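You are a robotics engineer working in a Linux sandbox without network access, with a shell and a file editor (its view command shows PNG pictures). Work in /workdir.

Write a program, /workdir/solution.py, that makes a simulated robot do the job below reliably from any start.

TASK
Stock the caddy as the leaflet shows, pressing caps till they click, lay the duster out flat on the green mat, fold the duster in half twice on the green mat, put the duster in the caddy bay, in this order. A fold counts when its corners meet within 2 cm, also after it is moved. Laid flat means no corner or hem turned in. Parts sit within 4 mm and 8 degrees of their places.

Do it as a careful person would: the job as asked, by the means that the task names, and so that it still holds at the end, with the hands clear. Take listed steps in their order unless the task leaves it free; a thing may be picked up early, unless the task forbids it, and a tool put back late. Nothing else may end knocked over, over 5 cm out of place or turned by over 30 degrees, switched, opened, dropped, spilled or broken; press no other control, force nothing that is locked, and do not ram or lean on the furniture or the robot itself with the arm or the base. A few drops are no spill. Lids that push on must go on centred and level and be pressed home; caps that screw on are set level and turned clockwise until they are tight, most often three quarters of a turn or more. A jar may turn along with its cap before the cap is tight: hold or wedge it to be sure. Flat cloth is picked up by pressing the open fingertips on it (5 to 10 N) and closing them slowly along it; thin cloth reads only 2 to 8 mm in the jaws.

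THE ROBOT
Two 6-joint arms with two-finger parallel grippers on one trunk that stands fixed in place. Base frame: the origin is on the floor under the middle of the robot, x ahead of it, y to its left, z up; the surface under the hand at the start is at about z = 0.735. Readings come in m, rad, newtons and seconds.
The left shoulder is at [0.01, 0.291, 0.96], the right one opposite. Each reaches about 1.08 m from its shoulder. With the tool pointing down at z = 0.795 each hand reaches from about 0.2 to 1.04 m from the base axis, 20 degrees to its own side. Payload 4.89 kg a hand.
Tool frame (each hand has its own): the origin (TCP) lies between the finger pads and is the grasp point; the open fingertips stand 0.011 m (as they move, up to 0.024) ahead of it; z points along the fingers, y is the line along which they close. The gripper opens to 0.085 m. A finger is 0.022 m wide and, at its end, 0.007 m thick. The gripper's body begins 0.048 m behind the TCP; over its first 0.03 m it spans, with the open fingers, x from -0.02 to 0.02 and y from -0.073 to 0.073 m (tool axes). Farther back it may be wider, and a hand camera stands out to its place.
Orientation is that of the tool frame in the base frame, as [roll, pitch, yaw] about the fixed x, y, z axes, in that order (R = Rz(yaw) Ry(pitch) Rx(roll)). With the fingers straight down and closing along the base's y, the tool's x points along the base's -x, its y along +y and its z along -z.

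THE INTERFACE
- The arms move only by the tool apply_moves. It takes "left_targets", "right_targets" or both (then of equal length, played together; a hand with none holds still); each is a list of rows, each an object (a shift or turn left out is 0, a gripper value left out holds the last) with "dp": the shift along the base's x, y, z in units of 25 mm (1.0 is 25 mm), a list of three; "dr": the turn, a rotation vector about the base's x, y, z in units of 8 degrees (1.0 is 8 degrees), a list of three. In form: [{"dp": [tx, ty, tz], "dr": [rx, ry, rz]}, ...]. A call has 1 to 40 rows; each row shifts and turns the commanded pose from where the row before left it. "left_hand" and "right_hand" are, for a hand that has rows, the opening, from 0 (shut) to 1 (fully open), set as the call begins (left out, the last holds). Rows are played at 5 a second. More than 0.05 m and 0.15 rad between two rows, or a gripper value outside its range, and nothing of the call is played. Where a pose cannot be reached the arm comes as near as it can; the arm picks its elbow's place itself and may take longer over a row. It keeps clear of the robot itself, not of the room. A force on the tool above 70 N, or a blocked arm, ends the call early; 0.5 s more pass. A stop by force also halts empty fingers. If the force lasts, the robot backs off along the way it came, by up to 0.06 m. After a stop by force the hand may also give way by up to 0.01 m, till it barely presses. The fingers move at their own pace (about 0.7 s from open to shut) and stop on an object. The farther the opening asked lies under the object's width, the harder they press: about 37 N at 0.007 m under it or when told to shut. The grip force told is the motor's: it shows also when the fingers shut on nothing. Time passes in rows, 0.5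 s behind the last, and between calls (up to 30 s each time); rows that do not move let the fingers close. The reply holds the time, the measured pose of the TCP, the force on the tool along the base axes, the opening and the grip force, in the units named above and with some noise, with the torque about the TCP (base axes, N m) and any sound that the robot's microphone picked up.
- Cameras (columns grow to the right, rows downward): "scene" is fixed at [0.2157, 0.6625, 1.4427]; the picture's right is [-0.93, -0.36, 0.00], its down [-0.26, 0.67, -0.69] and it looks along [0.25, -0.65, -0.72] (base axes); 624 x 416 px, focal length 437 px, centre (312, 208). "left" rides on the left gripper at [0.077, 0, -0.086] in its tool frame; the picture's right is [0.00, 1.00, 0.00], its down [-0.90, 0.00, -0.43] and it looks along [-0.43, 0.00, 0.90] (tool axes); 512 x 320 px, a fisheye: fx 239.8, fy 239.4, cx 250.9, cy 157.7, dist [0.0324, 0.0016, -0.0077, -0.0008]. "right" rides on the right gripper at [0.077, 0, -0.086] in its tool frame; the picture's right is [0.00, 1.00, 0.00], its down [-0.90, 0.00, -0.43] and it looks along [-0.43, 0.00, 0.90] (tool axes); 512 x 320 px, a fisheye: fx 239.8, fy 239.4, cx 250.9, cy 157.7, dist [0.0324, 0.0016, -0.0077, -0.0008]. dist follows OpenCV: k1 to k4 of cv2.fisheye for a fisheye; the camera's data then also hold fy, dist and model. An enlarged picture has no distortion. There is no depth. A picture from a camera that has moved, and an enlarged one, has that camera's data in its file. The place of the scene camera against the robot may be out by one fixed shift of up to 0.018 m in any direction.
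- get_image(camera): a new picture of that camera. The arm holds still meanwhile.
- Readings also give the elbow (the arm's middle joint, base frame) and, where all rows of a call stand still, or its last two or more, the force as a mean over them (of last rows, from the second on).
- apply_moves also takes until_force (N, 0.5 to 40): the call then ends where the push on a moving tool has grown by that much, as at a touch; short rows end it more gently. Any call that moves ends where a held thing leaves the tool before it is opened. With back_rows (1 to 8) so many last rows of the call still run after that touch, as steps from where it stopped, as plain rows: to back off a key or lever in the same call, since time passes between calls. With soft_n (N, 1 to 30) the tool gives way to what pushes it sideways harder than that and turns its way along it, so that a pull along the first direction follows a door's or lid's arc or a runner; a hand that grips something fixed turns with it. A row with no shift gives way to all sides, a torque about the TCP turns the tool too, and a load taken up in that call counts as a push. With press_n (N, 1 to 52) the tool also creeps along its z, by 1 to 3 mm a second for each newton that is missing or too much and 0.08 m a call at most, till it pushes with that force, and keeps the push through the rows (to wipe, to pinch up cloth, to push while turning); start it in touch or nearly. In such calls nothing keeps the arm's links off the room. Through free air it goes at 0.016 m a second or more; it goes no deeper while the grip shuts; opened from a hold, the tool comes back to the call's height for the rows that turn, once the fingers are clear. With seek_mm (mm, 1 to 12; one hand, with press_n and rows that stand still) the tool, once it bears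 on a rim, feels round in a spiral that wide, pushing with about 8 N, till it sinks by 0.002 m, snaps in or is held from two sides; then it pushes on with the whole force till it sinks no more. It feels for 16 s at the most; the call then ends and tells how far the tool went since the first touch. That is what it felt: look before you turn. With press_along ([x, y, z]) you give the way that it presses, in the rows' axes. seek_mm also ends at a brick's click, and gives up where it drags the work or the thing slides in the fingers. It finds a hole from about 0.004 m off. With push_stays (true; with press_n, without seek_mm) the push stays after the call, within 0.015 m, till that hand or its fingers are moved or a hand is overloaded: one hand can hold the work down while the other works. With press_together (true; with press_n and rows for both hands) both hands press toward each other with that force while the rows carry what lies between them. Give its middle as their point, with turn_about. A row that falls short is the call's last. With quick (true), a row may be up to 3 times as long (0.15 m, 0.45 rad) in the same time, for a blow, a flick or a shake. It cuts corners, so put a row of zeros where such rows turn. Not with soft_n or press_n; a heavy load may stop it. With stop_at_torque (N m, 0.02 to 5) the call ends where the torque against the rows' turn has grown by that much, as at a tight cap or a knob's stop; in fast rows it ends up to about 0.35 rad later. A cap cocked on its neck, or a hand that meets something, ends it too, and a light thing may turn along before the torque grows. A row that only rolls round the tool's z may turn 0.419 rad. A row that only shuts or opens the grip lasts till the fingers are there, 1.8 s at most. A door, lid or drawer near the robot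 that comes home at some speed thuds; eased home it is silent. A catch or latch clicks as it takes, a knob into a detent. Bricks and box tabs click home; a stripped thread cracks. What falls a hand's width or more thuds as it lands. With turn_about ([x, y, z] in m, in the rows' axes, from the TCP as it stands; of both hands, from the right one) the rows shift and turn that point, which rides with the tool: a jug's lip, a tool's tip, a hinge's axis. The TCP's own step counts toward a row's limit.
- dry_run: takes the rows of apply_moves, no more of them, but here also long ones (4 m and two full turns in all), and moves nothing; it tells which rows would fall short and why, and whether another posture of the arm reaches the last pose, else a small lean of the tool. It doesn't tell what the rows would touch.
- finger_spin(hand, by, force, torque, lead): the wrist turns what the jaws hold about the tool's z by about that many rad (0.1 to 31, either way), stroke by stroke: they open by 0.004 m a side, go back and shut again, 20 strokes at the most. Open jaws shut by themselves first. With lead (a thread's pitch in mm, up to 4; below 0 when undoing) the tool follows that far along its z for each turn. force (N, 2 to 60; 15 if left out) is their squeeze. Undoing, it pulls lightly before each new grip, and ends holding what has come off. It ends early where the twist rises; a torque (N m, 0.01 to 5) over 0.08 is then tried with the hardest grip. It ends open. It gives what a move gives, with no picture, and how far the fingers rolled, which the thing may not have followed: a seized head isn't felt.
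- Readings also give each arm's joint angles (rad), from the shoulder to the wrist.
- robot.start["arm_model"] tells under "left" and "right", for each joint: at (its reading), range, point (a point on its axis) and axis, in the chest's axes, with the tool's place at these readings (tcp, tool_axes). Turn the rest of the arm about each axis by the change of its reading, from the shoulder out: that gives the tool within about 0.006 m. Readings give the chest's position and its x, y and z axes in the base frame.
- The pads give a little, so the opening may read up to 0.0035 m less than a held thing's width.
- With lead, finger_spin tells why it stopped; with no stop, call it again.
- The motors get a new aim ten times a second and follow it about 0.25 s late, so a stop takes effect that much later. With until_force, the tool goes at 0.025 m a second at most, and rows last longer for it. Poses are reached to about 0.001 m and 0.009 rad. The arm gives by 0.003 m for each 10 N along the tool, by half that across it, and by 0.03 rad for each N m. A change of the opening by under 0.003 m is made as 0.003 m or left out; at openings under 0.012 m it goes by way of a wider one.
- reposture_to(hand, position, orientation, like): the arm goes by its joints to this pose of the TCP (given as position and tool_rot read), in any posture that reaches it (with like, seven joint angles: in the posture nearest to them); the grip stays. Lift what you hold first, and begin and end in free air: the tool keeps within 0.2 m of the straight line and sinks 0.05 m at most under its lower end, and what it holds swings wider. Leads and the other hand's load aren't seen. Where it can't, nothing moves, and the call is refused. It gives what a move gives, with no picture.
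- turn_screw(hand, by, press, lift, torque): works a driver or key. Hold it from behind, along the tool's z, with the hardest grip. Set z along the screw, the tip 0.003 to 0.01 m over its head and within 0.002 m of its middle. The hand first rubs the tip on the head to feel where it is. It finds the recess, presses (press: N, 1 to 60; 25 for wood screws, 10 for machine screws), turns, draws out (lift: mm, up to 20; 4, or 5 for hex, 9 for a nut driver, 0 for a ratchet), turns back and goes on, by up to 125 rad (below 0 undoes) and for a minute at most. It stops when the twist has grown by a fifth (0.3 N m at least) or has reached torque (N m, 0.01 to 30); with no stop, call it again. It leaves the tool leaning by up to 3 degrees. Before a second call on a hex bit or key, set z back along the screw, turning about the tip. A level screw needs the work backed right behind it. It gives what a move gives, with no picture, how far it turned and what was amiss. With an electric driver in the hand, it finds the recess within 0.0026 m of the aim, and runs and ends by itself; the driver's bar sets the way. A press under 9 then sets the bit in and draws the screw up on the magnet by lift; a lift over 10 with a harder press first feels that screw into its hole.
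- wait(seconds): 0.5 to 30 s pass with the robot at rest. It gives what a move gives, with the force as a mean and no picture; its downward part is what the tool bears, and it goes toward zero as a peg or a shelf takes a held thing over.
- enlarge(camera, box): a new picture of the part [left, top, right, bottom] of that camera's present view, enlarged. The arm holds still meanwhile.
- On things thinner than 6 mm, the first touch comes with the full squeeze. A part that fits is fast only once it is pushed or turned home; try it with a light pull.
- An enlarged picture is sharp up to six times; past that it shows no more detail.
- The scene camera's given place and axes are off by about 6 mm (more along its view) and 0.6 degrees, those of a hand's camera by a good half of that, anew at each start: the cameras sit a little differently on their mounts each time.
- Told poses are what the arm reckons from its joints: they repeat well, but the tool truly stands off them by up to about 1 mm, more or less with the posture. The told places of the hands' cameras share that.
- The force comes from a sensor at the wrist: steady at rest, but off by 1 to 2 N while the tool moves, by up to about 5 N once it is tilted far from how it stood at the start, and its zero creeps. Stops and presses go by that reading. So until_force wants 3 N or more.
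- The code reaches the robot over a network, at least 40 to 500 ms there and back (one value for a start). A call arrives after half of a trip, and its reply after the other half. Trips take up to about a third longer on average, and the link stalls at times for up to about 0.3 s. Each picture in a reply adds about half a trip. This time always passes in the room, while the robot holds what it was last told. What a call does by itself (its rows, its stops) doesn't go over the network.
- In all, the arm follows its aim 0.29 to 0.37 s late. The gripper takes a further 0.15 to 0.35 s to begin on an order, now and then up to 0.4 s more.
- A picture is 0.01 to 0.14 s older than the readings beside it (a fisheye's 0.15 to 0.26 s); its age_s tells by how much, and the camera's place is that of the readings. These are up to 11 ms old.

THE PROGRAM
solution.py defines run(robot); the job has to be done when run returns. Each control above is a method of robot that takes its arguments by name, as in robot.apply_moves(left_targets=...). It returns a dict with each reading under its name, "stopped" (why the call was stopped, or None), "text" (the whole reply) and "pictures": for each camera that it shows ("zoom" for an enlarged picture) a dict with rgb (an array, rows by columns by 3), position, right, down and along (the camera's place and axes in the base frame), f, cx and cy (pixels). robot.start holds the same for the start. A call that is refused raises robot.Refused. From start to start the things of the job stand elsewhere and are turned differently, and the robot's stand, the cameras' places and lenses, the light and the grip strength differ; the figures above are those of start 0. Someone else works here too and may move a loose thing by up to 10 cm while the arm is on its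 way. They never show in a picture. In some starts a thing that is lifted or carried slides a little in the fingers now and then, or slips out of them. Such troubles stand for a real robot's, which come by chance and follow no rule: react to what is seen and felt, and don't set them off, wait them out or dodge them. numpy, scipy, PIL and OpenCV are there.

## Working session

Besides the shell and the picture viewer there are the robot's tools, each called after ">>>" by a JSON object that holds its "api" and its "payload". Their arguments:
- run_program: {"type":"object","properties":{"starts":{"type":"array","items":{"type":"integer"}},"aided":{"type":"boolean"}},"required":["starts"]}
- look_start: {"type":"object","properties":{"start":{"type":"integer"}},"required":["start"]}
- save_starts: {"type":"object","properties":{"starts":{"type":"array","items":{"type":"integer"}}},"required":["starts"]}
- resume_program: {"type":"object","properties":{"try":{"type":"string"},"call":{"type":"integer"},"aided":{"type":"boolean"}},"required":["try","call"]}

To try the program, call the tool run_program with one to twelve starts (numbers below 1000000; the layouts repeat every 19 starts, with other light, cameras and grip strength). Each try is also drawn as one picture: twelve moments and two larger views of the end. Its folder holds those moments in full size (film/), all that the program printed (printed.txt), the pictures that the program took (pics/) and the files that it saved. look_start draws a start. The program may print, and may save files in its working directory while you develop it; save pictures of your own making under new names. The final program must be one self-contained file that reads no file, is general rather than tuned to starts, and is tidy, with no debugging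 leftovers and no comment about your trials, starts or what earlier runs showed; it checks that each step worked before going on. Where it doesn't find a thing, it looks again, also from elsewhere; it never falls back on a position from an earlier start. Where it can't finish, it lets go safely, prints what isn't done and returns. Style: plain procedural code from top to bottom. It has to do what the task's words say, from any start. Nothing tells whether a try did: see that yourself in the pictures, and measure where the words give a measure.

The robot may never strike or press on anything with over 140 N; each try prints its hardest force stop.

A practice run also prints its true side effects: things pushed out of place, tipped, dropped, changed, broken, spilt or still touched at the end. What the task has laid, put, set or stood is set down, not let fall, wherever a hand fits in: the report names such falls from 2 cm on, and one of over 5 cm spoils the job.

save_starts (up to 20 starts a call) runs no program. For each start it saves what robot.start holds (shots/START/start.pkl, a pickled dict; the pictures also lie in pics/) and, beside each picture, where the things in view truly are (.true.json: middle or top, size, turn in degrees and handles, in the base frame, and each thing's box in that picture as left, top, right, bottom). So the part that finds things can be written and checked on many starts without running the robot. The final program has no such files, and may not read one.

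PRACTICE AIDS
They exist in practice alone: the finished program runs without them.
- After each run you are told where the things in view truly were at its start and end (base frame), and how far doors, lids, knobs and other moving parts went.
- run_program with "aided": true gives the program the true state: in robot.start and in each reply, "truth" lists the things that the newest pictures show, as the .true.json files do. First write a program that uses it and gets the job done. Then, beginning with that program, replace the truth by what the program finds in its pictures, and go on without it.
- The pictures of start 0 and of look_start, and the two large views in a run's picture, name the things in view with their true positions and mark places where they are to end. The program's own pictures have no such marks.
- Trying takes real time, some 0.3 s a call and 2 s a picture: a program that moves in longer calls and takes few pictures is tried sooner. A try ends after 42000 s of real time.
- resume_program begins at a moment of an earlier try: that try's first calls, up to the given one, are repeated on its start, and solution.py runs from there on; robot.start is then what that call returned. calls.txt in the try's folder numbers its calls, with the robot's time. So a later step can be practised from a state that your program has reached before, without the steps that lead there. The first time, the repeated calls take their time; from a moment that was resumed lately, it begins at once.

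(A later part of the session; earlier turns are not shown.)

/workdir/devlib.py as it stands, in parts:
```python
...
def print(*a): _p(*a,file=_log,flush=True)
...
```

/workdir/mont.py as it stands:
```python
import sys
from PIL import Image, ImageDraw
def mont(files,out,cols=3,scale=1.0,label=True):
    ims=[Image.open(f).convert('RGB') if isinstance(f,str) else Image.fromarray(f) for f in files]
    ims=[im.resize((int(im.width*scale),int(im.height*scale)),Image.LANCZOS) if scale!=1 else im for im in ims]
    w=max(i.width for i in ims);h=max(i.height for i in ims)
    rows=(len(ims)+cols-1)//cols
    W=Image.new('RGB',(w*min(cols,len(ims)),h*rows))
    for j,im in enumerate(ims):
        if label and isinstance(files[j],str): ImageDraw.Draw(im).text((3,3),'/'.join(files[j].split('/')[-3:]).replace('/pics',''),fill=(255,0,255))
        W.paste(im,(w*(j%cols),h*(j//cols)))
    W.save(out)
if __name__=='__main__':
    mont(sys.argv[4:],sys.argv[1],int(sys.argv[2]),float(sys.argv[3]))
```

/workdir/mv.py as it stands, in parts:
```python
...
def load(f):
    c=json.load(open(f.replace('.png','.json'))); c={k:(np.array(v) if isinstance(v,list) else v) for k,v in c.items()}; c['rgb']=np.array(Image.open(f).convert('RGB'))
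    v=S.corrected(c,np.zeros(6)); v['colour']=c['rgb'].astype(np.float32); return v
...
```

```bash
cd /workdir; cat src/p4_fold.py; cat src/x_head.py; cat src/dev_head.py; cat src/m_tent.py; cat build.py
```

```text
# ---------------------------------------------------------------- smoothing and folding

def frame_of(rim):
    """Where the lines of the outline's four sides meet, anticlockwise."""
    marks = four_corners(rim)
    sides = [np.array_split(stretch_of(rim, a, b), 6) for a, b in zip(marks, np.roll(marks, -1))]
    starts, ends = (np.array([np.vstack(side[k:k + 2]).mean(0) for side in sides]) for k in (1, 3))
    ways, last_ways = unit(ends - starts), np.roll(unit(ends - starts), 1, axis=0)
    return starts + ways * (cross(np.roll(starts, 1, axis=0) - starts, last_ways) / cross(ways, last_ways))[:, None]


def smooth_corner(corner, middle, lack):
    """Stroke a corner outward with the shut fingertips, just clear of the cloth that lies flat."""
    hand = "left" if corner[1] > middle[1] else "right"
    out = unit(corner - middle)
    first, last = (grip_across(corner - back * out, out, -SIDE[hand] * 0.6) for back in (lack + 0.005, -0.035))
    stops = within_reach(*({hand: where} for where in (raised(first, 0.88), first, last)))
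    if not stops:
        return
    move(*stops[:2], jaws={hand: 0.045})
    feel({hand: raised(here(hand), 0.752)}, 3)
    low = shifted(here(hand), 0.0065 * UP)
    log("wipe", hand, round(lack, 3), here(hand)[2].round(4), force(hand))
    play(route([{hand: low}, {hand: raised(stops[2][hand], low[2])}], step=0.008))
    log_picture("peek", look(hand, fingertips(here(hand)), 0.14)["rgb"])
    play(route([{hand: raised(stops[2][hand], 0.79)}], step=0.008))
    log_picture("peek", look(hand, fingertips(here(hand)), 0.14)["rgb"])
    move({hand: raised(here(hand), 0.88)})


def side_by_side(middle, toward, height, span, splay, tip=0.0):
    """Both hands across the bearing given, with the fingers closing along it and the cameras outside."""
    return {hand: on_tips(at_height(middle, MAT_TOP + height) + (hand == 'right') * bot.get('skew', 0.0) * UP * min(1.0, height / 0.05) + side * span / 2 * heading(toward + np.pi / 2),
                          toward + np.pi / 2 * (1 if span > 0.2 else -side), spin(toward) @ [-tip, -side * splay, 0.0]) for hand, side in SIDE.items()}


def fold_along(left_end, right_end, toward, end, layers):
    """Lift the duster by a line across its middle, so that the halves hang together, and lay it down doubled."""
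    middle, facing = (left_end + right_end) / 2, bearing(left_end - right_end) - np.pi / 2
    span = length(left_end - right_end) - 2 * bot.get("inset", 0.02)
    for splay in (0.0, 0.15, 0.25, 0.35, 0.45):
        grips = side_by_side(middle, facing, 0.012 * layers, span, splay)
        if within_reach({h: raised(grips[h], 0.88) for h in SIDE}, grips, level_pads=True):
            break
    log("fold", middle.round(3), round(facing, 2), round(span, 3), "splay", splay)
    if not pinch(grips, bot.get("opening", 0.04), layers):
        return False
    return lay_doubled(middle, facing, span, splay, toward, end, layers)


def lay_doubled(middle, facing, span, splay, toward, end, layers):
    splay, tip, hang = max(splay, 0.3 if layers == 1 else 0.0), bot.get("tip", 0.4), CLOTH / 2 - 0.02
    way = heading(toward)[:2]
    if not carry(side_by_side(middle, facing, hang + 0.02, span, splay), step=0.012):
        return False
    log_truth("lifted", "left")
    start = end - (hang + 0.05) * way
    turning = [side_by_side(middle + share * (start - middle), facing + share * (toward - facing), hang + 0.02, span, splay)
               for share in np.arange(1, 7) / 6]
    if not carry(*turning, step=0.02, turn=0.1):
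        return False
    stay(list(SIDE), 3)
    log_truth("turned", "left")
    return carry(*(side_by_side(end - back * way, toward, height, span, splay, tip * share) for back, height, share in
                   ((hang + 0.04, hang, 0.0), (hang - 0.02, hang - 0.035, 0.3), (0.02, 0.02, 1.0), (0.0, 0.006 + 0.004 * layers, 1.0))),
                 step=0.012)


def slip_off(hands, toward):
    """Open the fingers and draw them off the fold level, which tips it over flat."""
    set_jaws({hand: gap(hand) + 0.012 for hand in hands})
    away = {hand: shifted(here(hand), bot.get("off", 0.04) * heading(toward) + bot.get("offup", 0.004) * UP) for hand in hands}
    play(route([away, {hand: shifted(away[hand], 0.06 * UP) for hand in hands}], step=0.012))


def close_view(spot):
    spot = at_height(spot, MAT_TOP)
    move({hand: raised(here(hand), max(0.90, here(hand)[2])) for hand in SIDE},
         {"left": viewpoint(spot, 0.42), "right": parked("right")}, jaws={"left": OPEN})
    stay(["left"], 1)
    rim = duster_outline(look("left", spot, 0.40), spot, MAT_TOP + 0.004)
    log_truth("view", None)
    frame = frame_of(rim)
    log("frame", length(frame - np.roll(frame, 1, axis=0)).round(3))
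    return rim


def midlines(rim):
    """The two lines that halve the duster, each from its left end to its right, the more crosswise first."""
    frame = frame_of(rim)
    halves = (frame + np.roll(frame, 1, axis=0)) / 2
    lines = [sorted(halves[k::2], key=lambda point: -point[1]) for k in (0, 1)]
    return sorted(lines, key=lambda ends: -unit(ends[0] - ends[1])[1])
CAL = {18: ([0.00311, 0.00152, -0.00999, 0.00363, 0.00712, -0.0039], [0.968, 1, 1.053], [0.653, 0.187], 87.2),
       0: ([-0.00022, 0.00058, -0.00804, -2e-05, -0.00046, 0.00359], [0.983, 1, 1.019], [0.457, 0.171], 3.8),
       6: ([-0.0035, -0.00146, 0.00242, 0.00205, -0.00036, 0.00177], [0.957, 1, 1.013], [0.49, 0.339], 6.3)}
def setup(robot):
    robot = begin(robot); robot.get_image(camera="scene")
    mount, balance, spot, angle = CAL[startno()]
    bot["mount"]["left"] = np.array(mount); bot["balance"]["left"] = np.array(balance, np.float32)
    spot = at_height(spot, MAT_TOP)
    bot["mat"] = {"middle": spot, "centre": np.clip([0.52, 0.15, MAT_TOP], spot - [0.035, 0.03, 0.0], spot + [0.02, 0.0, 0.0]), "yaw": wrap(np.radians(angle), np.pi / 2)}
    return robot
def side_shot(name):
    c = np.array(TRUTH["duster"]["centre"]); p = bot["robot"].get_image(camera="scene")["pictures"]["scene"]
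    u, v = project(dict(p, origin=p["position"], axes=np.array([p["right"], p["down"], p["along"]]).T), c)
    u, v = np.clip(u, 110, 514), np.clip(v, 90, 326)
    log_picture(name, bot["robot"].enlarge(camera="scene", box=[float(u - 110), float(v - 90), float(u + 110), float(v + 90)])["pictures"]["zoom"]["rgb"])
def first_fold():
    rim = view_duster(); frame = frame_of(rim); middle = frame.mean(0)
    for corner in frame:
        lack = length(rim - corner).min()
        if lack > 0.009: smooth_corner(corner, middle, lack)
    rim = view_duster(); lies_flat(rim); assert area(rim) > 0.08
    yaw = bot["mat"]["yaw"]
    log(fold_along(*midlines(rim)[0], yaw - np.pi / 2, mat_point(0, -0.04)[:2], 1))
    slip_off(list(SIDE), yaw - np.pi / 2)
    return close_view(mat_point(0, 0.03))
def peek(spot, toward, name="peek"):
    v = look_from("left", at_height(spot, 0.75), 0.26, toward, 0.9, field=0.8); log_picture(name, v["rgb"])
import os, time, pickle, traceback
_log = open("log.txt", "a"); _t0 = time.time(); _n = [0]
def log(*a): print(f"[{bot['now']['t']:.0f} w{time.time()-_t0:.0f} c{_n[0]}]", *a, file=_log, flush=True)
def log_picture(name, colour): cv2.imwrite(f"{name}_{_n[0]:03d}.png", np.clip(colour, 0, 255).astype(np.uint8)[..., ::-1])
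TAG = [""]
def log_view(view):
    d = {k: v for k, v in view.items() if k not in ("rgb", "colour")}
    d["png"] = cv2.imencode(".png", view["rgb"])[1]; d["tag"] = TAG[0]; d["truth"] = dict(TRUTH); d["now"] = {k: v for k, v in bot["now"].items() if k.startswith(("left_", "right_"))}
    d["mount"] = dict(bot["mount"]); d["balance"] = dict(bot["balance"])
    os.makedirs("views", exist_ok=True); pickle.dump(d, open(f"views/{_n[0]:03d}.pkl", "wb"))
TRUTH = {}
def log_truth(tag, hand):
    if not TRUTH: return
    if hand: bot["robot"].get_image(camera="scene")
    d = TRUTH.get("duster")
    if d:
        k = np.array(d["own_corners"])
        log(" T", tag, d["lies_open"], d["top_z"], np.round((k - (here(hand)[:3] if hand else 0)) * 1000).astype(int).tolist())
TN = {'bottle':'cleaner bottle','tube':'swab tube','brush':'dusting brush','blower':'air blower'}
def log_error(name, item):
    t = TRUTH.get(TN.get(name, name))
    if t: log(" T err", ((middle_of(item) - t["centre"]) * 1000).round(1), t["tilt"])
def log_caddy(name):
    t = TRUTH.get("caddy bay")
    if t: log(" T caddy", ((bot["caddy"]["place"] - t["top"]) * 1000).round(1)[:2], np.degrees(wrap(bearing(bot["caddy"]["axes"][:, 0]) - np.radians(t["yaw"] + 90))).round(1))
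def log_held(name, held):
    t = TRUTH.get(TN.get(name, name))
    if t: log(" T held", ((np.array(t["centre"]) - middle_of(held)) @ tool_axes(here("right")) * 1000).round(1), t["tilt"])
def log_placed(name):
    if not TRUTH: return
    bot["robot"].get_image(camera="right"); t = TRUTH.get(TN.get(name, name))
    log(" T placed", name, ((np.array(t["centre"]) - socket_point(name)) @ bot["caddy"]["axes"] * 1000).round(1), t["tilt"])
def startno(): return int(os.getcwd().split("start")[-1].split("_")[0])
class Spy:
    def __init__(s, r):
        s.r = r; s.start = r.start; s.Refused = r.Refused; s.seen(r.start)
    def seen(s, got):
        for t in got.get("truth") or []: TRUTH[t["name"]] = t
    def __getattr__(s, name):
        def call(**k):
            got = getattr(s.r, name)(**k); _n[0] += 1; s.seen(got)
            if got.get("stopped") and "as was asked" not in got["stopped"]: log("STOP", got["stopped"][:260])
            if name == "dry_run":
                if "every row" not in got["text"]: log("DRY", got["text"][:140])
            elif name not in ("enlarge", "get_image"):
                for l in got["text"].split("\n"):
                    if not l.startswith(("t:", "left_", "right_", "chest", "stopped", "left joints allow", "right joints allow", "stops so far")): log("TXT", l[:220])
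            return got
        return call
def begin(robot):
    robot = Spy(robot)
    lens = {h: robot.start["pictures"].get(h) or robot.get_image(camera=h)["pictures"][h] for h in SIDE}
    bot.update(robot=robot, now=robot.start if "left_position" in robot.start else robot.r.wait(seconds=0.5), lens=lens,
               survey=[], clicks=0, stocked=[], mount={h: np.zeros(6) for h in SIDE}, balance={h: np.ones(3, np.float32) for h in SIDE})
    return robot
def log_stop(attempt):
    if attempt >= bot.get("most", 99): raise RuntimeError("enough")
def run(robot):
    robot = setup(robot)
    try:
        rim = close_view(mat_point(0, 0.03)); yaw = bot["mat"]["yaw"]
        m, n = midlines(rim)[0]; inw = at_height(unit(n - m), 0); facing = bearing(m - n) - np.pi / 2
        move({"left": parked("left")})
        pinch({"right": pose(at_height(n, 0.78) - 0.009 * inw, facing + np.pi / 2)}, 0.04, 2)
        log_picture("peek", look("right", fingertips(here("right")), 0.10)["rgb"])
        g = here("right")
        c = at_height(m, MAT_TOP) + 0.03 * inw
        l = pose(at_height(c + 0.022 * inw, MAT_TOP + 0.024), facing - np.pi / 2)
        move({"left": raised(l, 0.88)}, jaws={"left": 0.075})
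        move({"right": shifted(g, 0.04 * UP + 0.03 * inw)}, step=0.01); log_truth("up", "left")
        log_picture("peek", look("right", fingertips(here("right")), 0.10)["rgb"])
        for w, h in ((0.075, 0.026), (0.034, 0.026), (0.024, 0.021), (0.017, 0.014), (0.011, 0.005), (0.0, 0.005)):
            play({"left": [shifted(l, h * UP)]} if w < 0.07 else route([{"left": shifted(l, h * UP)}]), {"left": w})
            if w in (0.034, 0.017, 0.0): log_picture("peek", look("left", fingertips(here("left")), 0.10)["rgb"]); log_truth("closing", "left")
        log("gaps", gap("left"), gap("right"))
        l, r = here("left"), here("right"); bot["skew"] = 0.008
        log(lay_doubled((l + r)[:2] / 2, facing, length((l - r)[:2]), 0.0, yaw, mat_point(0.05, -0.02)[:2], 2))
        log("gaps", gap("left"), gap("right"))
        slip_off(list(SIDE), yaw)
        close_view(mat_point(0, 0))
    except Exception:
        log(traceback.format_exc()[-600:])
import sys,os,re
parts=[f for f in ('p1_base','p2_parts','p3_cloth','p4_fold','p5_run') if os.path.exists(f'src/{f}.py')]
s='\n\n'.join(open(f'src/{f}.py').read() for f in parts)
if sys.argv[1]=='final':
    s=''.join(l for l in s.splitlines(True) if not re.match(r'\s*log(_\w+)?\(',l))
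else:
    s+='\n\n'+open('src/dev_head.py').read()+open('src/x_head.py').read()+'\n'+open(sys.argv[2]).read()
compile(s,'solution.py','exec'); open('solution.py','w').write(s)
```

```bash
cd /workdir; cat src/p2_parts.py; cat src/m_stock.py src/m_spread.py; cat lg.sh two.sh
```

```text
# ---------------------------------------------------------------- shapes of the rigid things

def turned(*pieces):
    """A round thing as convex pieces, each given by its paint and its (height, radius) steps in mm."""
    circle = np.array([heading(k * np.pi / 12) for k in range(24)])
    return [(name, np.vstack([r * circle + z * UP for z, r in steps]) / 1000) for name, *steps in pieces]


def block(xs, ys, zs):
    return np.array([[x, y, z] for x in xs for y in ys for z in zs]) / 1000


# lead: how far it slides into its place. grip and waist: where to hold it standing and lying.
PARTS = {
    "bottle": dict(socket=0, lead=0.014, grip=0.058, waist=0.040, width=0.034, shape=turned(
        (None, (0, 17), (22, 17)), ("teal", (22, 17), (60, 17)), (None, (60, 17), (68, 17), (72.5, 13)),
        ("black", (72.5, 6.5), (82, 6.3), (88, 5)))),
    "bottle cap": dict(socket=0, lead=0.016, onto="bottle", seat=0.0725, grip=0.028, waist=0.0125, width=0.027, shape=turned(
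        ("teal", (0, 13.3), (21.5, 13.3), (25, 11.5)))),
    "tube": dict(socket=1, lead=0.014, grip=0.055, waist=0.033, width=0.028, shape=turned(
        (None, (0, 14), (23, 14)), ("red", (23, 14), (50, 14)), (None, (50, 14), (57, 14)),
        (None, (57, 11.5), (64, 11.5), (70, 9)))),
    "tube cap": dict(socket=1, lead=0.013, onto="tube", seat=0.057, grip=0.027, waist=0.010, width=0.031, shape=turned(
        ("red", (0, 15.4), (18.5, 15.4), (20, 14.5)))),
    "brush": dict(socket=2, lead=0.014, grip=0.071, waist=0.024, width=0.021, shape=turned(
        ("brown", (0, 11), (39, 11)), ("brown", (39, 11), (42, 14), (45, 14)), (None, (45, 10.3), (56.5, 10.3)),
        ("black", (56.5, 10.2), (70, 10.2), (79, 9.3)))),
    "brush cap": dict(socket=2, lead=0.035, onto="brush", seat=0.045, grip=0.036, waist=0.020, width=0.028, shape=turned(
        ("green", (0, 14), (37.5, 14), (40, 12.5)))),
    "blower": dict(socket=3, lead=0.014, grip=0.061, waist=0.046, width=0.042, shape=turned(
        ("orange", (0, 13.3), (18, 13.3)),
        ("orange", (18, 13.3), (27, 18.5), (37, 21), (46, 21.5), (56, 19.8), (66, 15), (72.5, 4.5)),
        ("black", (72.5, 4.3), (104, 2)))),
}

# The caddy's own axes start under the middle of the bay, with x toward the sockets.
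SOCKETS = np.array([[125.7, 74.0, 6.0], [125.7, 26.0, 6.0], [125.7, -18.2, 6.0], [125.7, -68.3, 6.0]]) / 1000
CADDY = [("blue", block((-101, 101), (-101, 101), (0, 24.8))), ("blue", block((101, 150), (-101, 101), (0, 5))),
         *[("blue", turned((None, (0, radius), (14, radius)))[0][1] + socket)
           for socket, radius in zip(SOCKETS, (21, 18, 15, 17.5))]]

# Ways in which a fit may shift and turn a thing.
SHIFT_X, SHIFT_Y, SHIFT_Z, TURN_X, TURN_Y, TURN_Z = np.eye(6)


# ---------------------------------------------------------------- fitting shapes to pictures

def thing(shape, place, axes):
    return {"shape": shape, "place": np.array(place, float), "axes": axes}


def nudged(item, change):
    return thing(item["shape"], item["place"] + change[:3], Rotation.from_rotvec(change[3:]).as_matrix() @ item["axes"])


def point_of(item, own):
    return item["place"] + own @ item["axes"].T


def paints_of(item):
    return sorted({name for name, _ in item["shape"] if name})


def mask_of(view, name):
    """Where the picture shows that paint; the lettering on the labels is filled in."""
    if name not in view:
        view[name] = paint(view["colour"], name)
        if name in ("teal", "red"):
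            across = 1 + 2 * round(0.0012 * len(view[name]) / view["size"])
            brush = cv2.getStructuringElement(cv2.MORPH_ELLIPSE, (across, across))
            view[name] = cv2.morphologyEx(view[name].astype(np.uint8), cv2.MORPH_CLOSE, brush) > 0
    return view[name]


def beyond(view, item, name, pixels):
    """How far, in mm, each pixel lies outside what the thing would show of that paint."""
    eye = (view["origin"] - item["place"]) @ item["axes"][:, 2]
    outside = np.full(len(pixels), 1e3)
    for own_name, points in sorted(item["shape"], key=lambda piece: -abs(piece[1][:, 2].mean() - eye)):
        sides = ConvexHull(project(view, point_of(item, points))).equations
        off = (pixels @ sides[:, :2].T + sides[:, 2]).max(1)
        outside = np.minimum(outside, off) if own_name == name else np.maximum(outside, -off)
    depth = (point_of(item, item["shape"][-1][1].mean(0) / 2) - view["origin"]) @ view["axes"][:, 2]
    return outside * 1000 * depth / view["f"]


def borders(view, item, within):
    """For each of the thing's paints, the pixels on that paint's border close to where it is expected."""
    found = []
    for name in paints_of(item):
        mask = mask_of(view, name)
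        border = ndimage.binary_dilation(mask) & ~ndimage.binary_erosion(mask, border_value=1)
        pixels = np.argwhere(border)[:, ::-1].astype(float)
        pixels = pixels[np.abs(beyond(view, item, name, pixels)) < within]
        found.append((name, pixels[::1 + len(pixels) // 300]))
    return found


def fit(views, item, freedoms, reach=8.0):
    """Move the thing, in the ways that it is free to, until its outlines lie on those in the pictures."""
    ways = np.array(freedoms) * [1e-3, 1e-3, 1e-3, 0.02, 0.02, 0.02]
    for within in (reach, reach / 2.5, reach / 6):
        seen = [(view, *border) for view in views for border in borders(view, item, within)]

        def misses(amounts):
            moved = nudged(item, amounts @ ways)
            return np.concatenate([0.05 * amounts, *(beyond(view, moved, name, pixels) for view, name, pixels in seen)])

        best = least_squares(misses, np.zeros(len(ways)), loss="cauchy", f_scale=within / 4, max_nfev=12)
        item = nudged(item, best.x @ ways)
    return item


def pixels_round(view, item):
    corners = project(view, point_of(item, np.vstack([points for _, points in item["shape"]])))
    low, high = corners.min(0), corners.max(0)
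    return np.stack(np.meshgrid(*np.linspace(1.2 * low - 0.2 * high, 1.2 * high - 0.2 * low, 48).T), -1).reshape(-1, 2)


def likeness(views, item):
    """From 0 to 1, how well the pictures show the thing at that place."""
    common = either = 0
    for view in views:
        pixels = pixels_round(view, item)
        for name in paints_of(item):
            painted = sample(mask_of(view, name).astype(np.uint8), pixels[None])[0] > 0
            off = beyond(view, item, name, pixels)
            common += (painted & (off < 0)).sum()
            either += ((off < 0) | (painted & (off < 5))).sum()
    return common / max(either, 1)


def floor_at(point):
    """The height of the table, or of the bay's floor if the point is over it."""
    caddy = bot["caddy"]
    own = (point - caddy["place"]) @ caddy["axes"]
    return caddy["place"][2] + 0.006 if np.abs(own[:2]).max() < 0.096 else TABLE


def lying_axes(way):
    return np.array([-UP, heading(way + np.pi / 2), heading(way)]).T


def lies(item):
    return abs(item["axes"][2, 2]) < 0.7


def middle_of(item):
    return point_of(item, item["shape"][-1][1][:, 2].max() / 2 * UP)


def refit(views, item, reach=8.0):
    """The part fitted anew where it rests, with its likeness."""
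    item = fit(views, item, [SHIFT_X, SHIFT_Y, TURN_Z] if lies(item) else [SHIFT_X, SHIFT_Y], reach)
    return dict(item, likeness=likeness(views, item))


def centred_on(view, item, name, pixel):
    """The thing slid along the table until what it shows of that paint is centred on the pixel."""
    pixels = pixels_round(view, item)
    shown = pixels[beyond(view, item, name, pixels) < 0.5]
    if len(shown) == 0:
        return item
    z = middle_of(item)[2]
    return dict(item, place=item["place"] + on_level(view, pixel, z) - on_level(view, shown.mean(0), z))


def sightings(views, name):
    """Every patch of the part's paint in the first view, taken as that part standing and as that part lying."""
    view, shape = views[0], PARTS[name]["shape"]
    main = next(paint_name for paint_name, _ in shape if paint_name)
    height, radius = shape[-1][1][:, 2].max(), max(points[:, 0].max() for _, points in shape)
    labels, count = ndimage.label(ndimage.binary_closing(mask_of(view, main), iterations=3))
    found = []
    for k in range(1, count + 1):
        pixels = np.argwhere(labels == k)[:, ::-1]
        spot = on_level(view, pixels.mean(0), TABLE + height / 2)
        if not 0.6e-4 < len(pixels) * (length(spot - view["origin"]) / view["f"]) ** 2 < 35e-4:
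            continue
        foot = at_height(spot, floor_at(spot))
        guesses = [thing(shape, foot + radius * UP - height / 2 * heading(way), lying_axes(way))
                   for way in np.arange(12) * np.pi / 6]
        upright, *fallen = [centred_on(view, item, main, pixels.mean(0)) for item in [thing(shape, foot, np.eye(3)), *guesses]]
        found += [refit(views, upright), refit(views, max(fallen, key=lambda item: likeness(views, item)))]
    return found


# ---------------------------------------------------------------- finding the caddy and the parts

def locate_caddy(hand):
    """Look for the caddy from high up; its lettering tells which end is the bay."""
    for x, y in ((0.48, -0.05), (0.50, -0.25), (0.50, 0.15), (0.65, -0.10)):
        spot = np.array([x, y, TABLE])
        colour, places = plan_view(look_from(hand, spot, 0.55, 0.0, 0.15, field=1.5), spot, 0.33, TABLE + 0.015, 0.003)
        blue = largest(ndimage.binary_opening(paint(colour, "blue"), iterations=2))
        if blue.sum() < 1000:
            continue
        spot = places[blue].mean(0)
        view = look_from(hand, spot, 0.48, easy_yaw(hand, spot), 0.1)
        colour, places = plan_view(view, spot, 0.22, TABLE + 0.02, 0.002)
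        blue = largest(ndimage.binary_opening(paint(colour, "blue"), iterations=2))
        if blue.sum() < 5000:
            continue
        centre, sides, angle = cv2.minAreaRect((places[blue][:, :2] * 1000).astype(np.float32))
        way = np.radians(angle) + (np.pi / 2 if sides[1] > sides[0] else 0.0)
        ends = [thing(CADDY, at_height(np.array(centre) / 1000, TABLE + 0.001) - 0.0245 * heading(w), spin(w))
                for w in (way, way + np.pi)]
        letters = np.array([[[u, v, 0.006] for u in np.arange(-0.01, 0.01, 0.001) for v in np.arange(-0.03, 0.03, 0.001)]])
        caddy = min(ends, key=lambda end: sample(mask_of(view, "blue").astype(np.uint8),
                                                 project(view, point_of(end, letters))).sum())
        caddy = fit([view], caddy, [SHIFT_X, SHIFT_Y, TURN_Z], 16.0)
        log("caddy", caddy["place"].round(4), likeness([view], caddy))
        if likeness([view], caddy) > 0.75:
            bot["caddy"] = caddy
            return view
    raise RuntimeError("the caddy is not to be seen")


def calibrate(hand):
    """Find the camera's colour cast, and how it sits on the hand, from several looks at the caddy."""
    views = [locate_caddy(hand)]
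    blue = np.median(views[0]["colour"][mask_of(views[0], "blue")], axis=0)
    bot["balance"][hand] = (np.array([0.737, 1.0, 1.328]) * blue[1] / blue).astype(np.float32)
    caddy = bot["caddy"]
    for swing, aside in ((-1.4, 0.06), (-0.4, -0.07), (0.4, 0.07), (1.4, -0.06)):
        yaw = easy_yaw(hand, caddy["place"]) + swing
        spot = point_of(caddy, np.array([0.025, 0.0, 0.0])) + aside * heading(yaw + np.pi / 2) - 0.03 * heading(yaw)
        views.append(look_from(hand, spot, 0.30, yaw, 0.25, field=1.5))
    spread = np.array([0.003] * 3 + [0.006] * 3 + [0.02, 0.02, 0.0, 0.008, 0.008, 0.2])
    change = np.zeros(12)
    for within in (14.0, 5.0, 2.0):
        seen = [borders(corrected(view, change[:6]), nudged(caddy, change[6:]), within)[0][1] for view in views]

        def misses(amounts):
            moved = nudged(caddy, (amounts * spread)[6:])
            return np.concatenate([0.3 * amounts, *(beyond(corrected(view, (amounts * spread)[:6]), moved, "blue", pixels)
                                                    for view, pixels in zip(views, seen))])

        best = least_squares(misses, change / np.maximum(spread, 1e-9), loss="cauchy", f_scale=within / 4, max_nfev=15)
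        change = best.x * spread
    log("calibrated", hand, (change * 1000).round(1), np.median(np.abs(best.fun)).round(2))
    bot["mount"][hand], bot["caddy"] = change[:6], nudged(caddy, change[6:])


def track_caddy():
    """Look at the caddy and fit it anew; False if the picture's blue does not keep to its outline."""
    view = look("right", bot["caddy"]["place"], 0.40)
    caddy = fit([view], bot["caddy"], [SHIFT_X, SHIFT_Y, TURN_Z], 10.0)
    pixels = np.argwhere(largest(mask_of(view, "blue")))[::17, ::-1].astype(float)
    if len(pixels) < 200:
        return False
    off = beyond(view, caddy, "blue", pixels)
    log("track", ((caddy["place"] - bot["caddy"]["place"]) * 1000).round(1), (off > 2).mean().round(3), (np.abs(off) < 2).mean().round(3))
    if (off > 2).mean() > 0.015 or (np.abs(off) < 2).mean() < 0.01:
        return False
    bot["caddy"] = caddy
    return True


def socket_point(name, height=0.0):
    return point_of(bot["caddy"], SOCKETS[PARTS[name]["socket"]] + height * UP)


def inspect(name, spot):
    """Look at a spot from aslant and from above; the part if it is there, and the view from above."""
    yaw = easy_yaw("right", spot)
    views = [look_from("right", spot, 0.30, yaw, 0.5, field=0.5), look_from("right", spot, 0.33, yaw)]
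    rivals = [other for other in PARTS if PARTS[other]["socket"] == PARTS[name]["socket"] and other not in bot["stocked"]]
    found = [(item["likeness"] - 0.02 * lies(item), other, item) for other in rivals for item in sightings(views, other)
             if length((middle_of(item) - spot)[:2]) < 0.035]
    log("inspect", name, [(other, lies(item), round(merit, 2)) for merit, other, item in found])
    merit, other, item = max(found, key=lambda entry: entry[0], default=(0.0, None, None))
    return (item, views[1]) if other == name and merit > 0.5 else None


def find(name, guess=None):
    """Find a loose part: at the guess, then in the pictures at hand, then in new ones from all round."""
    found = guess is not None and inspect(name, guess)
    if found:
        return found
    lookouts = [(0.55, -0.30, 0.3), (0.38, -0.16, 1.2), (0.72, -0.16, 0.6), (0.72, -0.46, 0.0), (0.38, -0.46, -0.9),
                (0.55, -0.30, -1.2), (0.52, 0.05, 0.9), (0.35, -0.30, 2.0), (0.78, -0.30, 0.3), (0.55, -0.62, -0.5),
                (0.52, 0.25, 1.0), (0.55, -0.10, 2.0)]
    views, tried = list(bot["survey"]), []
    for lookout in [None, *lookouts]:
        if lookout:
            views = [look_from("right", np.array([*lookout[:2], 0.76]), 0.50, lookout[2], 0.55, field=0.85)]
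            bot["survey"] = bot["survey"][-5:] + views
        seen = [(item["likeness"] * (0.55 if lies(item) and name != "brush cap" else 1.0), middle_of(item))
                for view in views for item in sightings([view], name)]
        for merit, spot in sorted(seen, key=lambda entry: -entry[0]):
            taken = tried + [socket_point(other, 0.04) for other in bot["stocked"]]
< truncated lines 293-333 >
...--------------------------------------------------------- stocking the caddy

def grip_on(name, item, yaw, lean):
    if lies(item):
        return pose(point_of(item, PARTS[name]["waist"] * UP) + 0.015 * UP, yaw, lean)
    return pose(at_height(item["place"], floor_at(item["place"]) + PARTS[name]["grip"]), yaw, lean)


def way_to_grip(name, item, plan, opening):
    """The least crowded yaw that is in reach, with a lean where the upright hand does not get there."""
    easy = easy_yaw("right", item["place"])
    turns = np.arange(-2.2, 2.21, 0.2)
    if lies(item):
        turns = [turn for turn in wrap(bearing(item["axes"][:, 2]) - easy + np.array([0.0, np.pi])) if abs(turn) < 2.7]
    outward = unit(at_height(item["place"] - [0.06, -0.42, 0.0], 0.0)) * (1 if length(item["place"][:2]) > 0.6 else -1)
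    for slant in (0.0, 0.25, 0.45):
        ways = [(easy + turn, slant * np.sign(heading(easy + turn) @ outward)) for turn in turns
                if lies(item) or not slant or abs(heading(easy + turn) @ outward) > 0.7]
        ways.sort(key=lambda way: crowding(plan, grip_on(name, item, *way), opening) + 0.05 * abs(way[0] - easy))
        for way in ways[:6]:
            if reachable(*({"right": shifted(grip_on(name, item, *way), rise * UP)} for rise in (0.14, 0.07, 0.0))):
                return way
    raise RuntimeError(f"the {name} is out of reach")


def grasp(name, item, plan):
    """Close the right hand on the part from above and lift it; returns how it sits in the tool's axes."""
    part = PARTS[name]
    opening = min(OPEN, part["width"] + 0.026)
    yaw, lean = way_to_grip(name, item, plan, opening)
    move({"right": raised(grip_on(name, item, yaw, lean), 0.90)}, jaws={"right": opening})
    stay(["right"], 1)
    item = refit([look("right", middle_of(item), 0.13)], item)
    log("hover", name, round(item["likeness"], 2), "yaw", round(yaw, 1), lean, "crowd", round(crowding(plan, grip_on(name, item, yaw, lean), opening), 2))
    log_error(name, item)
    if item["likeness"] < 0.5:
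        return None
    if lies(item):
        yaw += wrap(bearing(item["axes"][:, 2]) - yaw, np.pi)
    goal = grip_on(name, item, yaw, lean)
    move({"right": raised(goal, goal[2] + (0.9 - goal[2]) * 0.7)}, step=0.02)
    there = not feel({"right": goal}, 5) and refit([look("right", middle_of(item), 0.12)], item)
    log("down", there and (round(there["likeness"], 2), ((there["place"] - item["place"]) * 1000).round(1)))
    if there and there["likeness"] > 0.45 and length(there["place"] - item["place"]) < 0.004:
        set_jaws({"right": part["width"] - 0.008})
        log("gripped", gap("right"), bot["now"]["right_grip_force"])
        if bot["now"]["right_grip_force"] > 4 and gap("right") < part["width"] + 0.004:
            start = here("right")
            axes = tool_axes(start)
            own = thing(item["shape"], (item["place"] - start[:3]) @ axes * [1, 0, 1], axes.T @ item["axes"])
            kept = move({"right": shifted(start, 0.02 * UP)}, {"right": shifted(start, 0.135 * UP)}, step=0.03)
            return own if kept else None
    set_jaws({"right": opening})
    move({"right": raised(here("right"), CLEAR)})
    return None


def in_hand(own, where=None):
    where = here("right") if where is None else where
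    axes = tool_axes(where)
    return thing(own["shape"], where[:3] + axes @ own["place"], axes @ own["axes"])


def check_hold(name, own):
    """Look at what the hand holds; how it sits now, if it has clearly slid or swung between the pads."""
    held, start = in_hand(own), here("right")
    axes = tool_axes(start)
    view = look("right", middle_of(held), 0.12)
    swing = [*np.cross(axes[:, 1], held["place"] - start[:3]) * 20, *axes[:, 1]]
    best, merit = held, likeness([view], held) + 0.04
    for freedoms, doubt in (([-SHIFT_Z], 0.0), ([-SHIFT_Z, swing], 0.08)):
        fitted = fit([view], held, freedoms, 10.0)
        log("hold", round(likeness([view], held), 2), round(likeness([view], fitted), 2), ((middle_of(fitted) - middle_of(held)) @ axes * 1000).round(1), np.degrees(Rotation.from_matrix(fitted["axes"] @ held["axes"].T).as_rotvec() @ axes[:, 1]).round(1), gap("right"))
        if likeness([view], fitted) - doubt > merit:
            best, merit = fitted, likeness([view], fitted)
    log_held(name, held)
    return thing(own["shape"], (best["place"] - start[:3]) @ axes, axes.T @ best["axes"])


def pose_to_set(own, point, yaw):
    """The pose at which the held part stands upright with its foot at the point."""
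    axis = own["axes"][:, 2]
    where = pose([0.0, 0.0, 0.0], yaw, np.arctan2(-axis[0], -axis[2]))
    where[:3] = point - in_hand(own, where)["place"]
    return where


def release(width):
    set_jaws({"right": width + 0.016})
    start = here("right")
    move({"right": shifted(start, 0.05 * UP)}, {"right": raised(start, CLEAR)}, step=0.03)


def clear_spots():
    """Free places, each with a yaw, for turning a part over; the freest first."""
    spots = []
    for centre in np.array([[0.50, -0.25, TABLE], [0.48, 0.12, TABLE]]):
        plan = clutter(look_from("right", centre, 0.58, 0.0, field=1.2), centre)
        for x in np.arange(-0.12, 0.16, 0.03):
            for y in np.arange(-0.15, 0.16, 0.03):
                for yaw in np.arange(-1.5, 2.0, 0.5):
                    spot = centre + [x, y, 0.025]
                    crowd = sum(crowding(plan, pose(spot, yaw, lean), width)
                                for lean, width in ((-0.8, 0.0), (0.0, OPEN), (0.8, 0.04)))
                    spots.append((crowd + 0.1 * length(spot - centre), spot, yaw))
        spots.sort(key=lambda entry: entry[0])
        log("spots", [(round(c, 2), p.round(2), y) for c, p, y in spots[:2]])
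        if spots[0][0] < 0.05:
            break
    return [(spot, yaw) for _, spot, yaw in spots[:40]]


def stand_up(name, own, spots):
    """Set the held part down in a free place, grip it aslant and give it a quarter turn."""
    part = PARTS[name]
    sense = -1 if own["axes"][0, 2] > 0.7 else 1

    def leaning(spot, yaw, lean):
        where = pose([0.0, 0.0, 0.0], yaw, sense * lean * np.pi / 4)
        where[:3] = spot - 0.015 * tool_axes(where)[:, 2]
        return {"right": where}

    for spot, yaw in spots:
        if reachable(leaning(spot + 0.15 * UP, yaw, 0), leaning(spot, yaw, -1), leaning(spot + 0.05 * UP, yaw, 1)):
            break
    else:
        raise RuntimeError(f"there is no room to turn the {name} over")
    if not move({"right": pose(at_height(spot, 0.90), yaw)}, {"right": pose(spot + 0.045 * UP, yaw)}):
        return spot
    feel({"right": pose(at_height(spot, TABLE + 0.02), yaw)}, 4)
    spot = at_height(spot, TABLE + max(0.018, part["width"] / 2 + 0.003))
    log("laid", spot.round(4), force("right"), sense)
    set_jaws({"right": part["width"] + 0.008})
    if not play(route([leaning(spot, yaw, -k / 4) for k in range(1, 5)], turn=0.1), until_force=10):
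        set_jaws({"right": part["width"] - 0.008})
        log("regrip", gap("right"))
        aloft = at_height(spot, TABLE + part["waist"] + 0.025)
        if move(*(leaning(aloft, yaw, k / 2) for k in range(-2, 3)), turn=0.1):
            feel(leaning(at_height(spot, TABLE + 0.008), yaw, 1), 4)
        log("stood", here("right")[2].round(4), force("right"))
    set_jaws({"right": part["width"] + 0.02})
    move({"right": shifted(here("right"), 0.06 * UP - 0.04 * tool_axes(here("right"))[:, 2])},
         {"right": pose(at_height(spot, CLEAR), yaw)}, step=0.03)
    return spot


def open_end_first(item):
    """The lying cap with its axis pointing away from the end that shows the dark bore."""
    middle, easy = middle_of(item), easy_yaw("right", item["place"])
    flipped = thing(item["shape"], 2 * middle - item["place"], spin(np.pi) @ item["axes"])
    best = (0.0, item)
    for facing, other in ((item, flipped), (flipped, item)):
        toward = bearing(facing["axes"][:, 2])
        if best[0] > 0.8 or not reachable({"right": viewpoint(middle, 0.3, easy, 0.6, toward)}):
            continue
        view = look_from("right", middle, 0.3, easy, 0.6, toward, 0.35)
        facing = refit([view], facing)
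        disc = np.array([[[x, y, 0.0] for x in (-0.004, -0.002, 0.0, 0.002) for y in (-0.003, 0.0, 0.003)]])
        end, side = [np.median(sample(view["colour"], project(view, points)).max(-1))
                     for points in (point_of(facing, disc), middle + 0.013 * UP + disc)]
        log("end", round(facing["likeness"], 2), round(end / side, 2))
        best = max(best, (facing["likeness"], facing if end < 0.52 * side else other), key=lambda entry: entry[0])
    return best[1]


def pick_up(name):
    """Get the part into the right hand, upright; returns how it sits there."""
    guess = None
    for _ in range(8):
        item, view = find(name, guess)
        guess = middle_of(item)
        plan = clutter(view, guess, item)
        if lies(item) and "onto" in PARTS[name]:
            item = open_end_first(item)
        spots = clear_spots() if lies(item) else None
        own = grasp(name, item, plan)
        if own and spots:
            guess = stand_up(name, own, spots)
        elif own:
            return own
    raise RuntimeError(f"the {name} can't be picked up")


def row_yaw():
    """A yaw at which the fingers close across the row of sockets."""
    easy = easy_yaw("right", bot["caddy"]["place"])
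    return easy + wrap(bearing(bot["caddy"]["axes"][:, 1]) - easy, np.pi)


def hover_over_socket(name, own):
    """Carry the part over its socket and see where the caddy is now; False if the part is lost on the way."""
    for _ in range(3):
        start = here("right")
        over = pose_to_set(own, at_height(socket_point(name), 0.875), row_yaw())
        if not move({"right": shifted(start, UP * max(0.0, over[2] - start[2]))}, {"right": over}, ease=0.3):
            return False
        stay(["right"], 1)
        if track_caddy():
            return True
        locate_caddy("right")
    raise RuntimeError("the caddy can't be made out")


def put_in(name, own):
    """Set the held part into its socket, or the held cap onto its part."""
    part = PARTS[name]
    seat = part.get("seat", 0.0)
    for aside in ((0.0, 0.0), (0.0, 0.0), (0.003, 0.0), (-0.003, 0.0), (0.0, 0.003), (0.0, -0.003)):
        own = hover_over_socket(name, own) and check_hold(name, own)
        if not own:
            return False
        log_caddy(name)
        goal = pose_to_set(own, socket_point(name, seat) + spin(row_yaw()) @ [*aside, 0.0], row_yaw())
        if not move({"right": shifted(goal, (part["lead"] + 0.012) * UP)}, step=0.03):
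            return False
        feel({"right": shifted(goal, -0.004 * UP)}, 4)
        log("touch", ((here("right") - goal)[:3] * 1000).round(1), force("right"))
        for _ in range(5):
            before = here("right")[2]
            if before - goal[2] < 0.002 or gap("right") < 0.01:
                break
            stay(["right"], 4, press_n=10, soft_n=1, press_along=[0.0, 0.0, -1.0])
            log("ease", ((here("right") - goal)[:3] * 1000).round(1), force("right"))
            if before - here("right")[2] < 0.0003:
                break
        if gap("right") < 0.01:
            return False
        if here("right")[2] - goal[2] < 0.45 * part["lead"]:
            release(part["width"])
            return True
    raise RuntimeError(f"the {name} won't go into its place")


def press_cap(name):
    """Push on the cap's top with the shut fingertips, harder each time, until it clicks."""
    top = pose(socket_point(name, PARTS[name]["seat"] + PARTS[name]["shape"][-1][1][:, 2].max() + 0.024), row_yaw())
    move({"right": shifted(top, 0.05 * UP)}, {"right": shifted(top, 0.014 * UP)}, jaws={"right": 0.006}, step=0.03)
    clicks = bot["clicks"]
    feel({"right": shifted(top, -0.006 * UP)}, 4)
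    for newtons in (25, 35, 45, 52, 52):
        stay(["right"], 5, press_n=newtons)
        log("press", newtons, ((here("right") - top)[:3] * 1000).round(1), force("right"))
        if bot["clicks"] > clicks or here("right")[2] < top[2] - 0.005:
            break
    move({"right": shifted(here("right"), 0.05 * UP)}, step=0.03)


def in_place(name):
    """Look across the row of sockets: does the part stand in its place?"""
    part = PARTS[name]
    easy = easy_yaw("right", bot["caddy"]["place"])
    across = easy + wrap(bearing(bot["caddy"]["axes"][:, 0]) - easy, np.pi)
    go_and_face("right", socket_point(name, 0.04), 0.30, across, 0.5)
    if not track_caddy():
        locate_caddy("right")
        go_and_face("right", socket_point(name, 0.04), 0.30, across, 0.5)
    expected = thing(part["shape"], socket_point(name, part.get("seat", 0.0)), bot["caddy"]["axes"])
    view = look("right", middle_of(expected), 0.14)
    seen = refit([view], expected)
    log("in place?", name, round(seen["likeness"], 2), ((seen["place"] - expected["place"]) * 1000).round(1))
    return seen["likeness"] > 0.5 and length(seen["place"] - expected["place"]) < 0.004


def stock_caddy():
    for name, part in PARTS.items():
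        for _ in range(6):
            own = pick_up(name)
            clicks = bot["clicks"]
            if put_in(name, own) and in_place(name):
                break
        else:
            raise RuntimeError(f"the {name} is not in its place")
        if "onto" in part:
            press_cap(name)
            log("CLICKS", bot["clicks"] - clicks)
        bot["stocked"].append(name)
        log_placed(name)
def run(robot):
    robot = begin(robot); robot.get_image(camera="scene")
    try:
        park("left", "right")
        calibrate("right")
        stock_caddy()
    except Exception:
        log(traceback.format_exc()[-600:])
def run(robot):
    robot = begin(robot); robot.get_image(camera="scene")
    c = np.array(TRUTH["duster"]["centre"]); bot["most"] = 1
    try:
        park("left", "right"); locate_mat(); log(" T mat", TRUTH["green mat"]["top"], TRUTH["green mat"]["yaw"])
        move({"left": parked("left")})
        heap = duster_outline(look_from("right", c, 0.35, easy_yaw("right", c)), c, 0.748)
        spread_duster(heap); log("FLAT")
    except Exception:
        log(traceback.format_exc()[-300:])
#!/bin/bash
# lg.sh RUNGLOB PATTERN [maxlines]
for d in runs/$1*; do echo "== $d"; grep -E "$2" $d/log.txt | sed -E 's/np.False_/U/g; s/np.True_/L/g; s/np.float(64|32)//g; s/array//g; s/ +/ /g; s/\[ /[/g; s/ \]/]/g; s/^\[([0-9]+) w[0-9]+ (c[0-9]+)\]/\2/' | cut -c1-${W:-170} | tail -${3:-60}; done
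#!/bin/bash
# two.sh RUN : peek pictures over plan pictures in v/b.png
python3 mont.py v/b.png ${2:-4} ${3:-0.7} runs/$1/plan_*.png
ls runs/$1/peek_*.png >/dev/null 2>&1 && python3 mont.py v/a.png ${2:-4} 0.7 runs/$1/peek_*.png && python3 -c "
import cv2,numpy as np
a,b=cv2.imread('v/a.png'),cv2.imread('v/b.png'); a=cv2.resize(a,(b.shape[1],a.shape[0]*b.shape[1]//a.shape[1])); cv2.imwrite('v/b.png',np.vstack([a,b]))"
true
```

```bash
cd /workdir; ls runs | tail -20; ls runs/033*; cat runs/033*/log.txt | cut -c1-220; python3 - <<'E'
import json,glob
f=sorted(glob.glob('shots/0/pics/*.true.json'))
d=json.load(open(f[-1]))
print(type(d))
for t in (d if isinstance(d,list) else d.get('things',d)):
    if 'dust' in t['name'] or 'bay' in t['name'] or 'mat' in t['name']: print(json.dumps(t))
E
```

```text
020_start0
020_start1
020_start18
020_start6
021_start0
021_start1
021_start18
021_start6
022_start18
023_start0
024_start0
025_start0
026_start0
027_start0
028_start0
029_start0
030_start0
031_start0
032_start0
033_start0
calls.txt
film
film.png
log.txt
peek_018.png
peek_022.png
peek_025.png
peek_029.png
peek_033.png
pics
plan_006.png
plan_048.png
printed.txt
solution.py
views
[363 w246 c6]  T view 0.52 0.751 [[322, 230, 745], [615, 249, 748], [614, 252, 738], [329, 220, 747]]
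[363 w246 c6] frame [0.299 0.148 0.294 0.149]
[380 w304 c15] trace [((40,5,14),(32,7,23),(26,7,28),(18,5,31),(13,7,31))]
[387 w361 c17] pinched ['right'] [0.0072] [np.float64(0.7652)]
[387 w394 c19] TXT left hand out of reach, approached as far as the arm can: row 12 (row 12: the arm would meet the other arm; short by 0.009 m and 0.035 rad)
[392 w406 c21]  T up 0.43 0.794 [[-113, 6, -142], [113, 22, -141], [122, 31, -147], [-110, -5, -142]]
[396 w433 c26]  T closing 0.43 0.794 [[-113, 15, -44], [113, 31, -43], [122, 40, -49], [-110, 4, -44]]
[400 w458 c30]  T closing 0.43 0.793 [[-114, 13, -32], [110, 30, -31], [120, 38, -37], [-111, 2, -32]]
[403 w486 c34]  T closing 0.42 0.793 [[-107, 15, -25], [102, 32, -24], [119, 38, -29], [-114, 7, -19]]
[403 w486 c34] gaps 0.0081 0.0021
[407 w515 c37]  T lifted 0.09 0.917 [[-14, 22, -127], [18, 15, -130], [-4, 20, -147], [-11, 13, -140]]
[412 w555 c41]  T turned 0.1 0.92 [[-14, 25, -125], [18, 16, -130], [-6, 21, -146], [-12, 14, -140]]
[417 w608 c43] True
[417 w608 c43] gaps 0.0039 0.0021
[427 w641 c48]  T view 0.27 0.767 [[426, 226, 738], [422, 206, 738], [406, 216, 742], [413, 212, 751]]
[427 w641 c48] frame [0.151 0.151 0.142 0.165]
<class 'dict'>
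{"name": "dusting brush", "centre": [0.513, -0.306, 0.775], "size": [0.028, 0.028, 0.08], "yaw": -5.0, "tilt": 0, "foot_top_z": [0.735, 0.815], "box": [336, 93, 346, 122]}
{"name": "duster", "centre": [0.694, -0.178, 0.755], "corners": [[0.607, -0.146, 0.741], [0.612, -0.231, 0.739], [0.746, -0.27, 0.736], [0.757, -0.124, 0.74]], "top_z": 0.805, "own_corners": [[0.612, -0.231, 0.739], [0.607, -0.146, 0.741], [0.744, -0.201, 0.755], [0.746, -0.27, 0.736]], "lies_open": 0.21, "box": [229, 104, 297, 145]}
{"name": "green mat", "top": [0.458, 0.171, 0.737], "size": [0.4, 0.42], "yaw": -86.0}
{"name": "caddy bay", "top": [0.393, -0.156, 0.741], "size": [0.192, 0.192], "yaw": -88.0}
```

```bash
cd /workdir; tail -4 runs/033_start0/calls.txt | cut -c1-150; ./two.sh 033_start0 5 0.7; python3 mont.py v/b.png 2 1.0 runs/033_start0/plan_*.png; python3 - <<'E'
import json,glob
for s in range(19):
    T={}
    for f in sorted(glob.glob(f'shots/{s}/pics/*.true.json')):
        d=json.load(open(f))
        for t in d['things']: T[t['name']]=t
    g=[t for n,t in T.items() if 'tape' in n or 'gun' in n]
    print(s,T['green mat']['top'][:2],T['caddy bay']['top'][:2],T['caddy bay']['yaw'],[(t['name'],t.get('centre'),t.get('foot_top_z')) for t in g][:1])
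E
```

```text
260 421.5 s apply_moves
261 425.9 s apply_moves
262 426.9 s apply_moves
263 427.1 s enlarge
0 [0.458, 0.171] [0.393, -0.156] -88.0 []
1 [0.624, 0.196] [0.541, -0.134] -87.0 []
2 [0.515, 0.222] [0.49, -0.053] 140.0 []
3 [0.505, 0.19] [0.48, -0.1] -8.0 []
4 [0.465, 0.179] [0.44, -0.059] 15.0 []
5 [0.609, 0.227] [0.471, -0.027] 176.0 [('red tape gun', [0.602, 0.542, 0.764], [0.735, 0.793])]
6 [0.484, 0.338] [0.45, -0.005] 1.0 []
7 [0.455, 0.22] [0.368, 0.016] -139.0 []
8 [0.502, 0.304] [0.422, 0.05] -13.0 []
9 [0.544, 0.23] [0.509, -0.009] 22.0 []
10 [0.593, 0.134] [0.556, -0.102] -173.0 []
11 [0.537, 0.274] [0.428, 0.069] -106.0 []
12 [0.587, 0.231] [0.492, -0.029] -133.0 []
13 [0.612, 0.288] [0.54, 0.043] -172.0 []
14 [0.603, 0.316] [0.542, 0.04] 19.0 []
15 [0.58, 0.242] [0.576, -0.045] 65.0 []
16 [0.533, 0.199] [0.427, -0.029] -131.0 []
17 [0.486, 0.192] [0.423, -0.019] 88.0 []
18 [0.653, 0.189] [0.545, -0.132] -93.0 []
```

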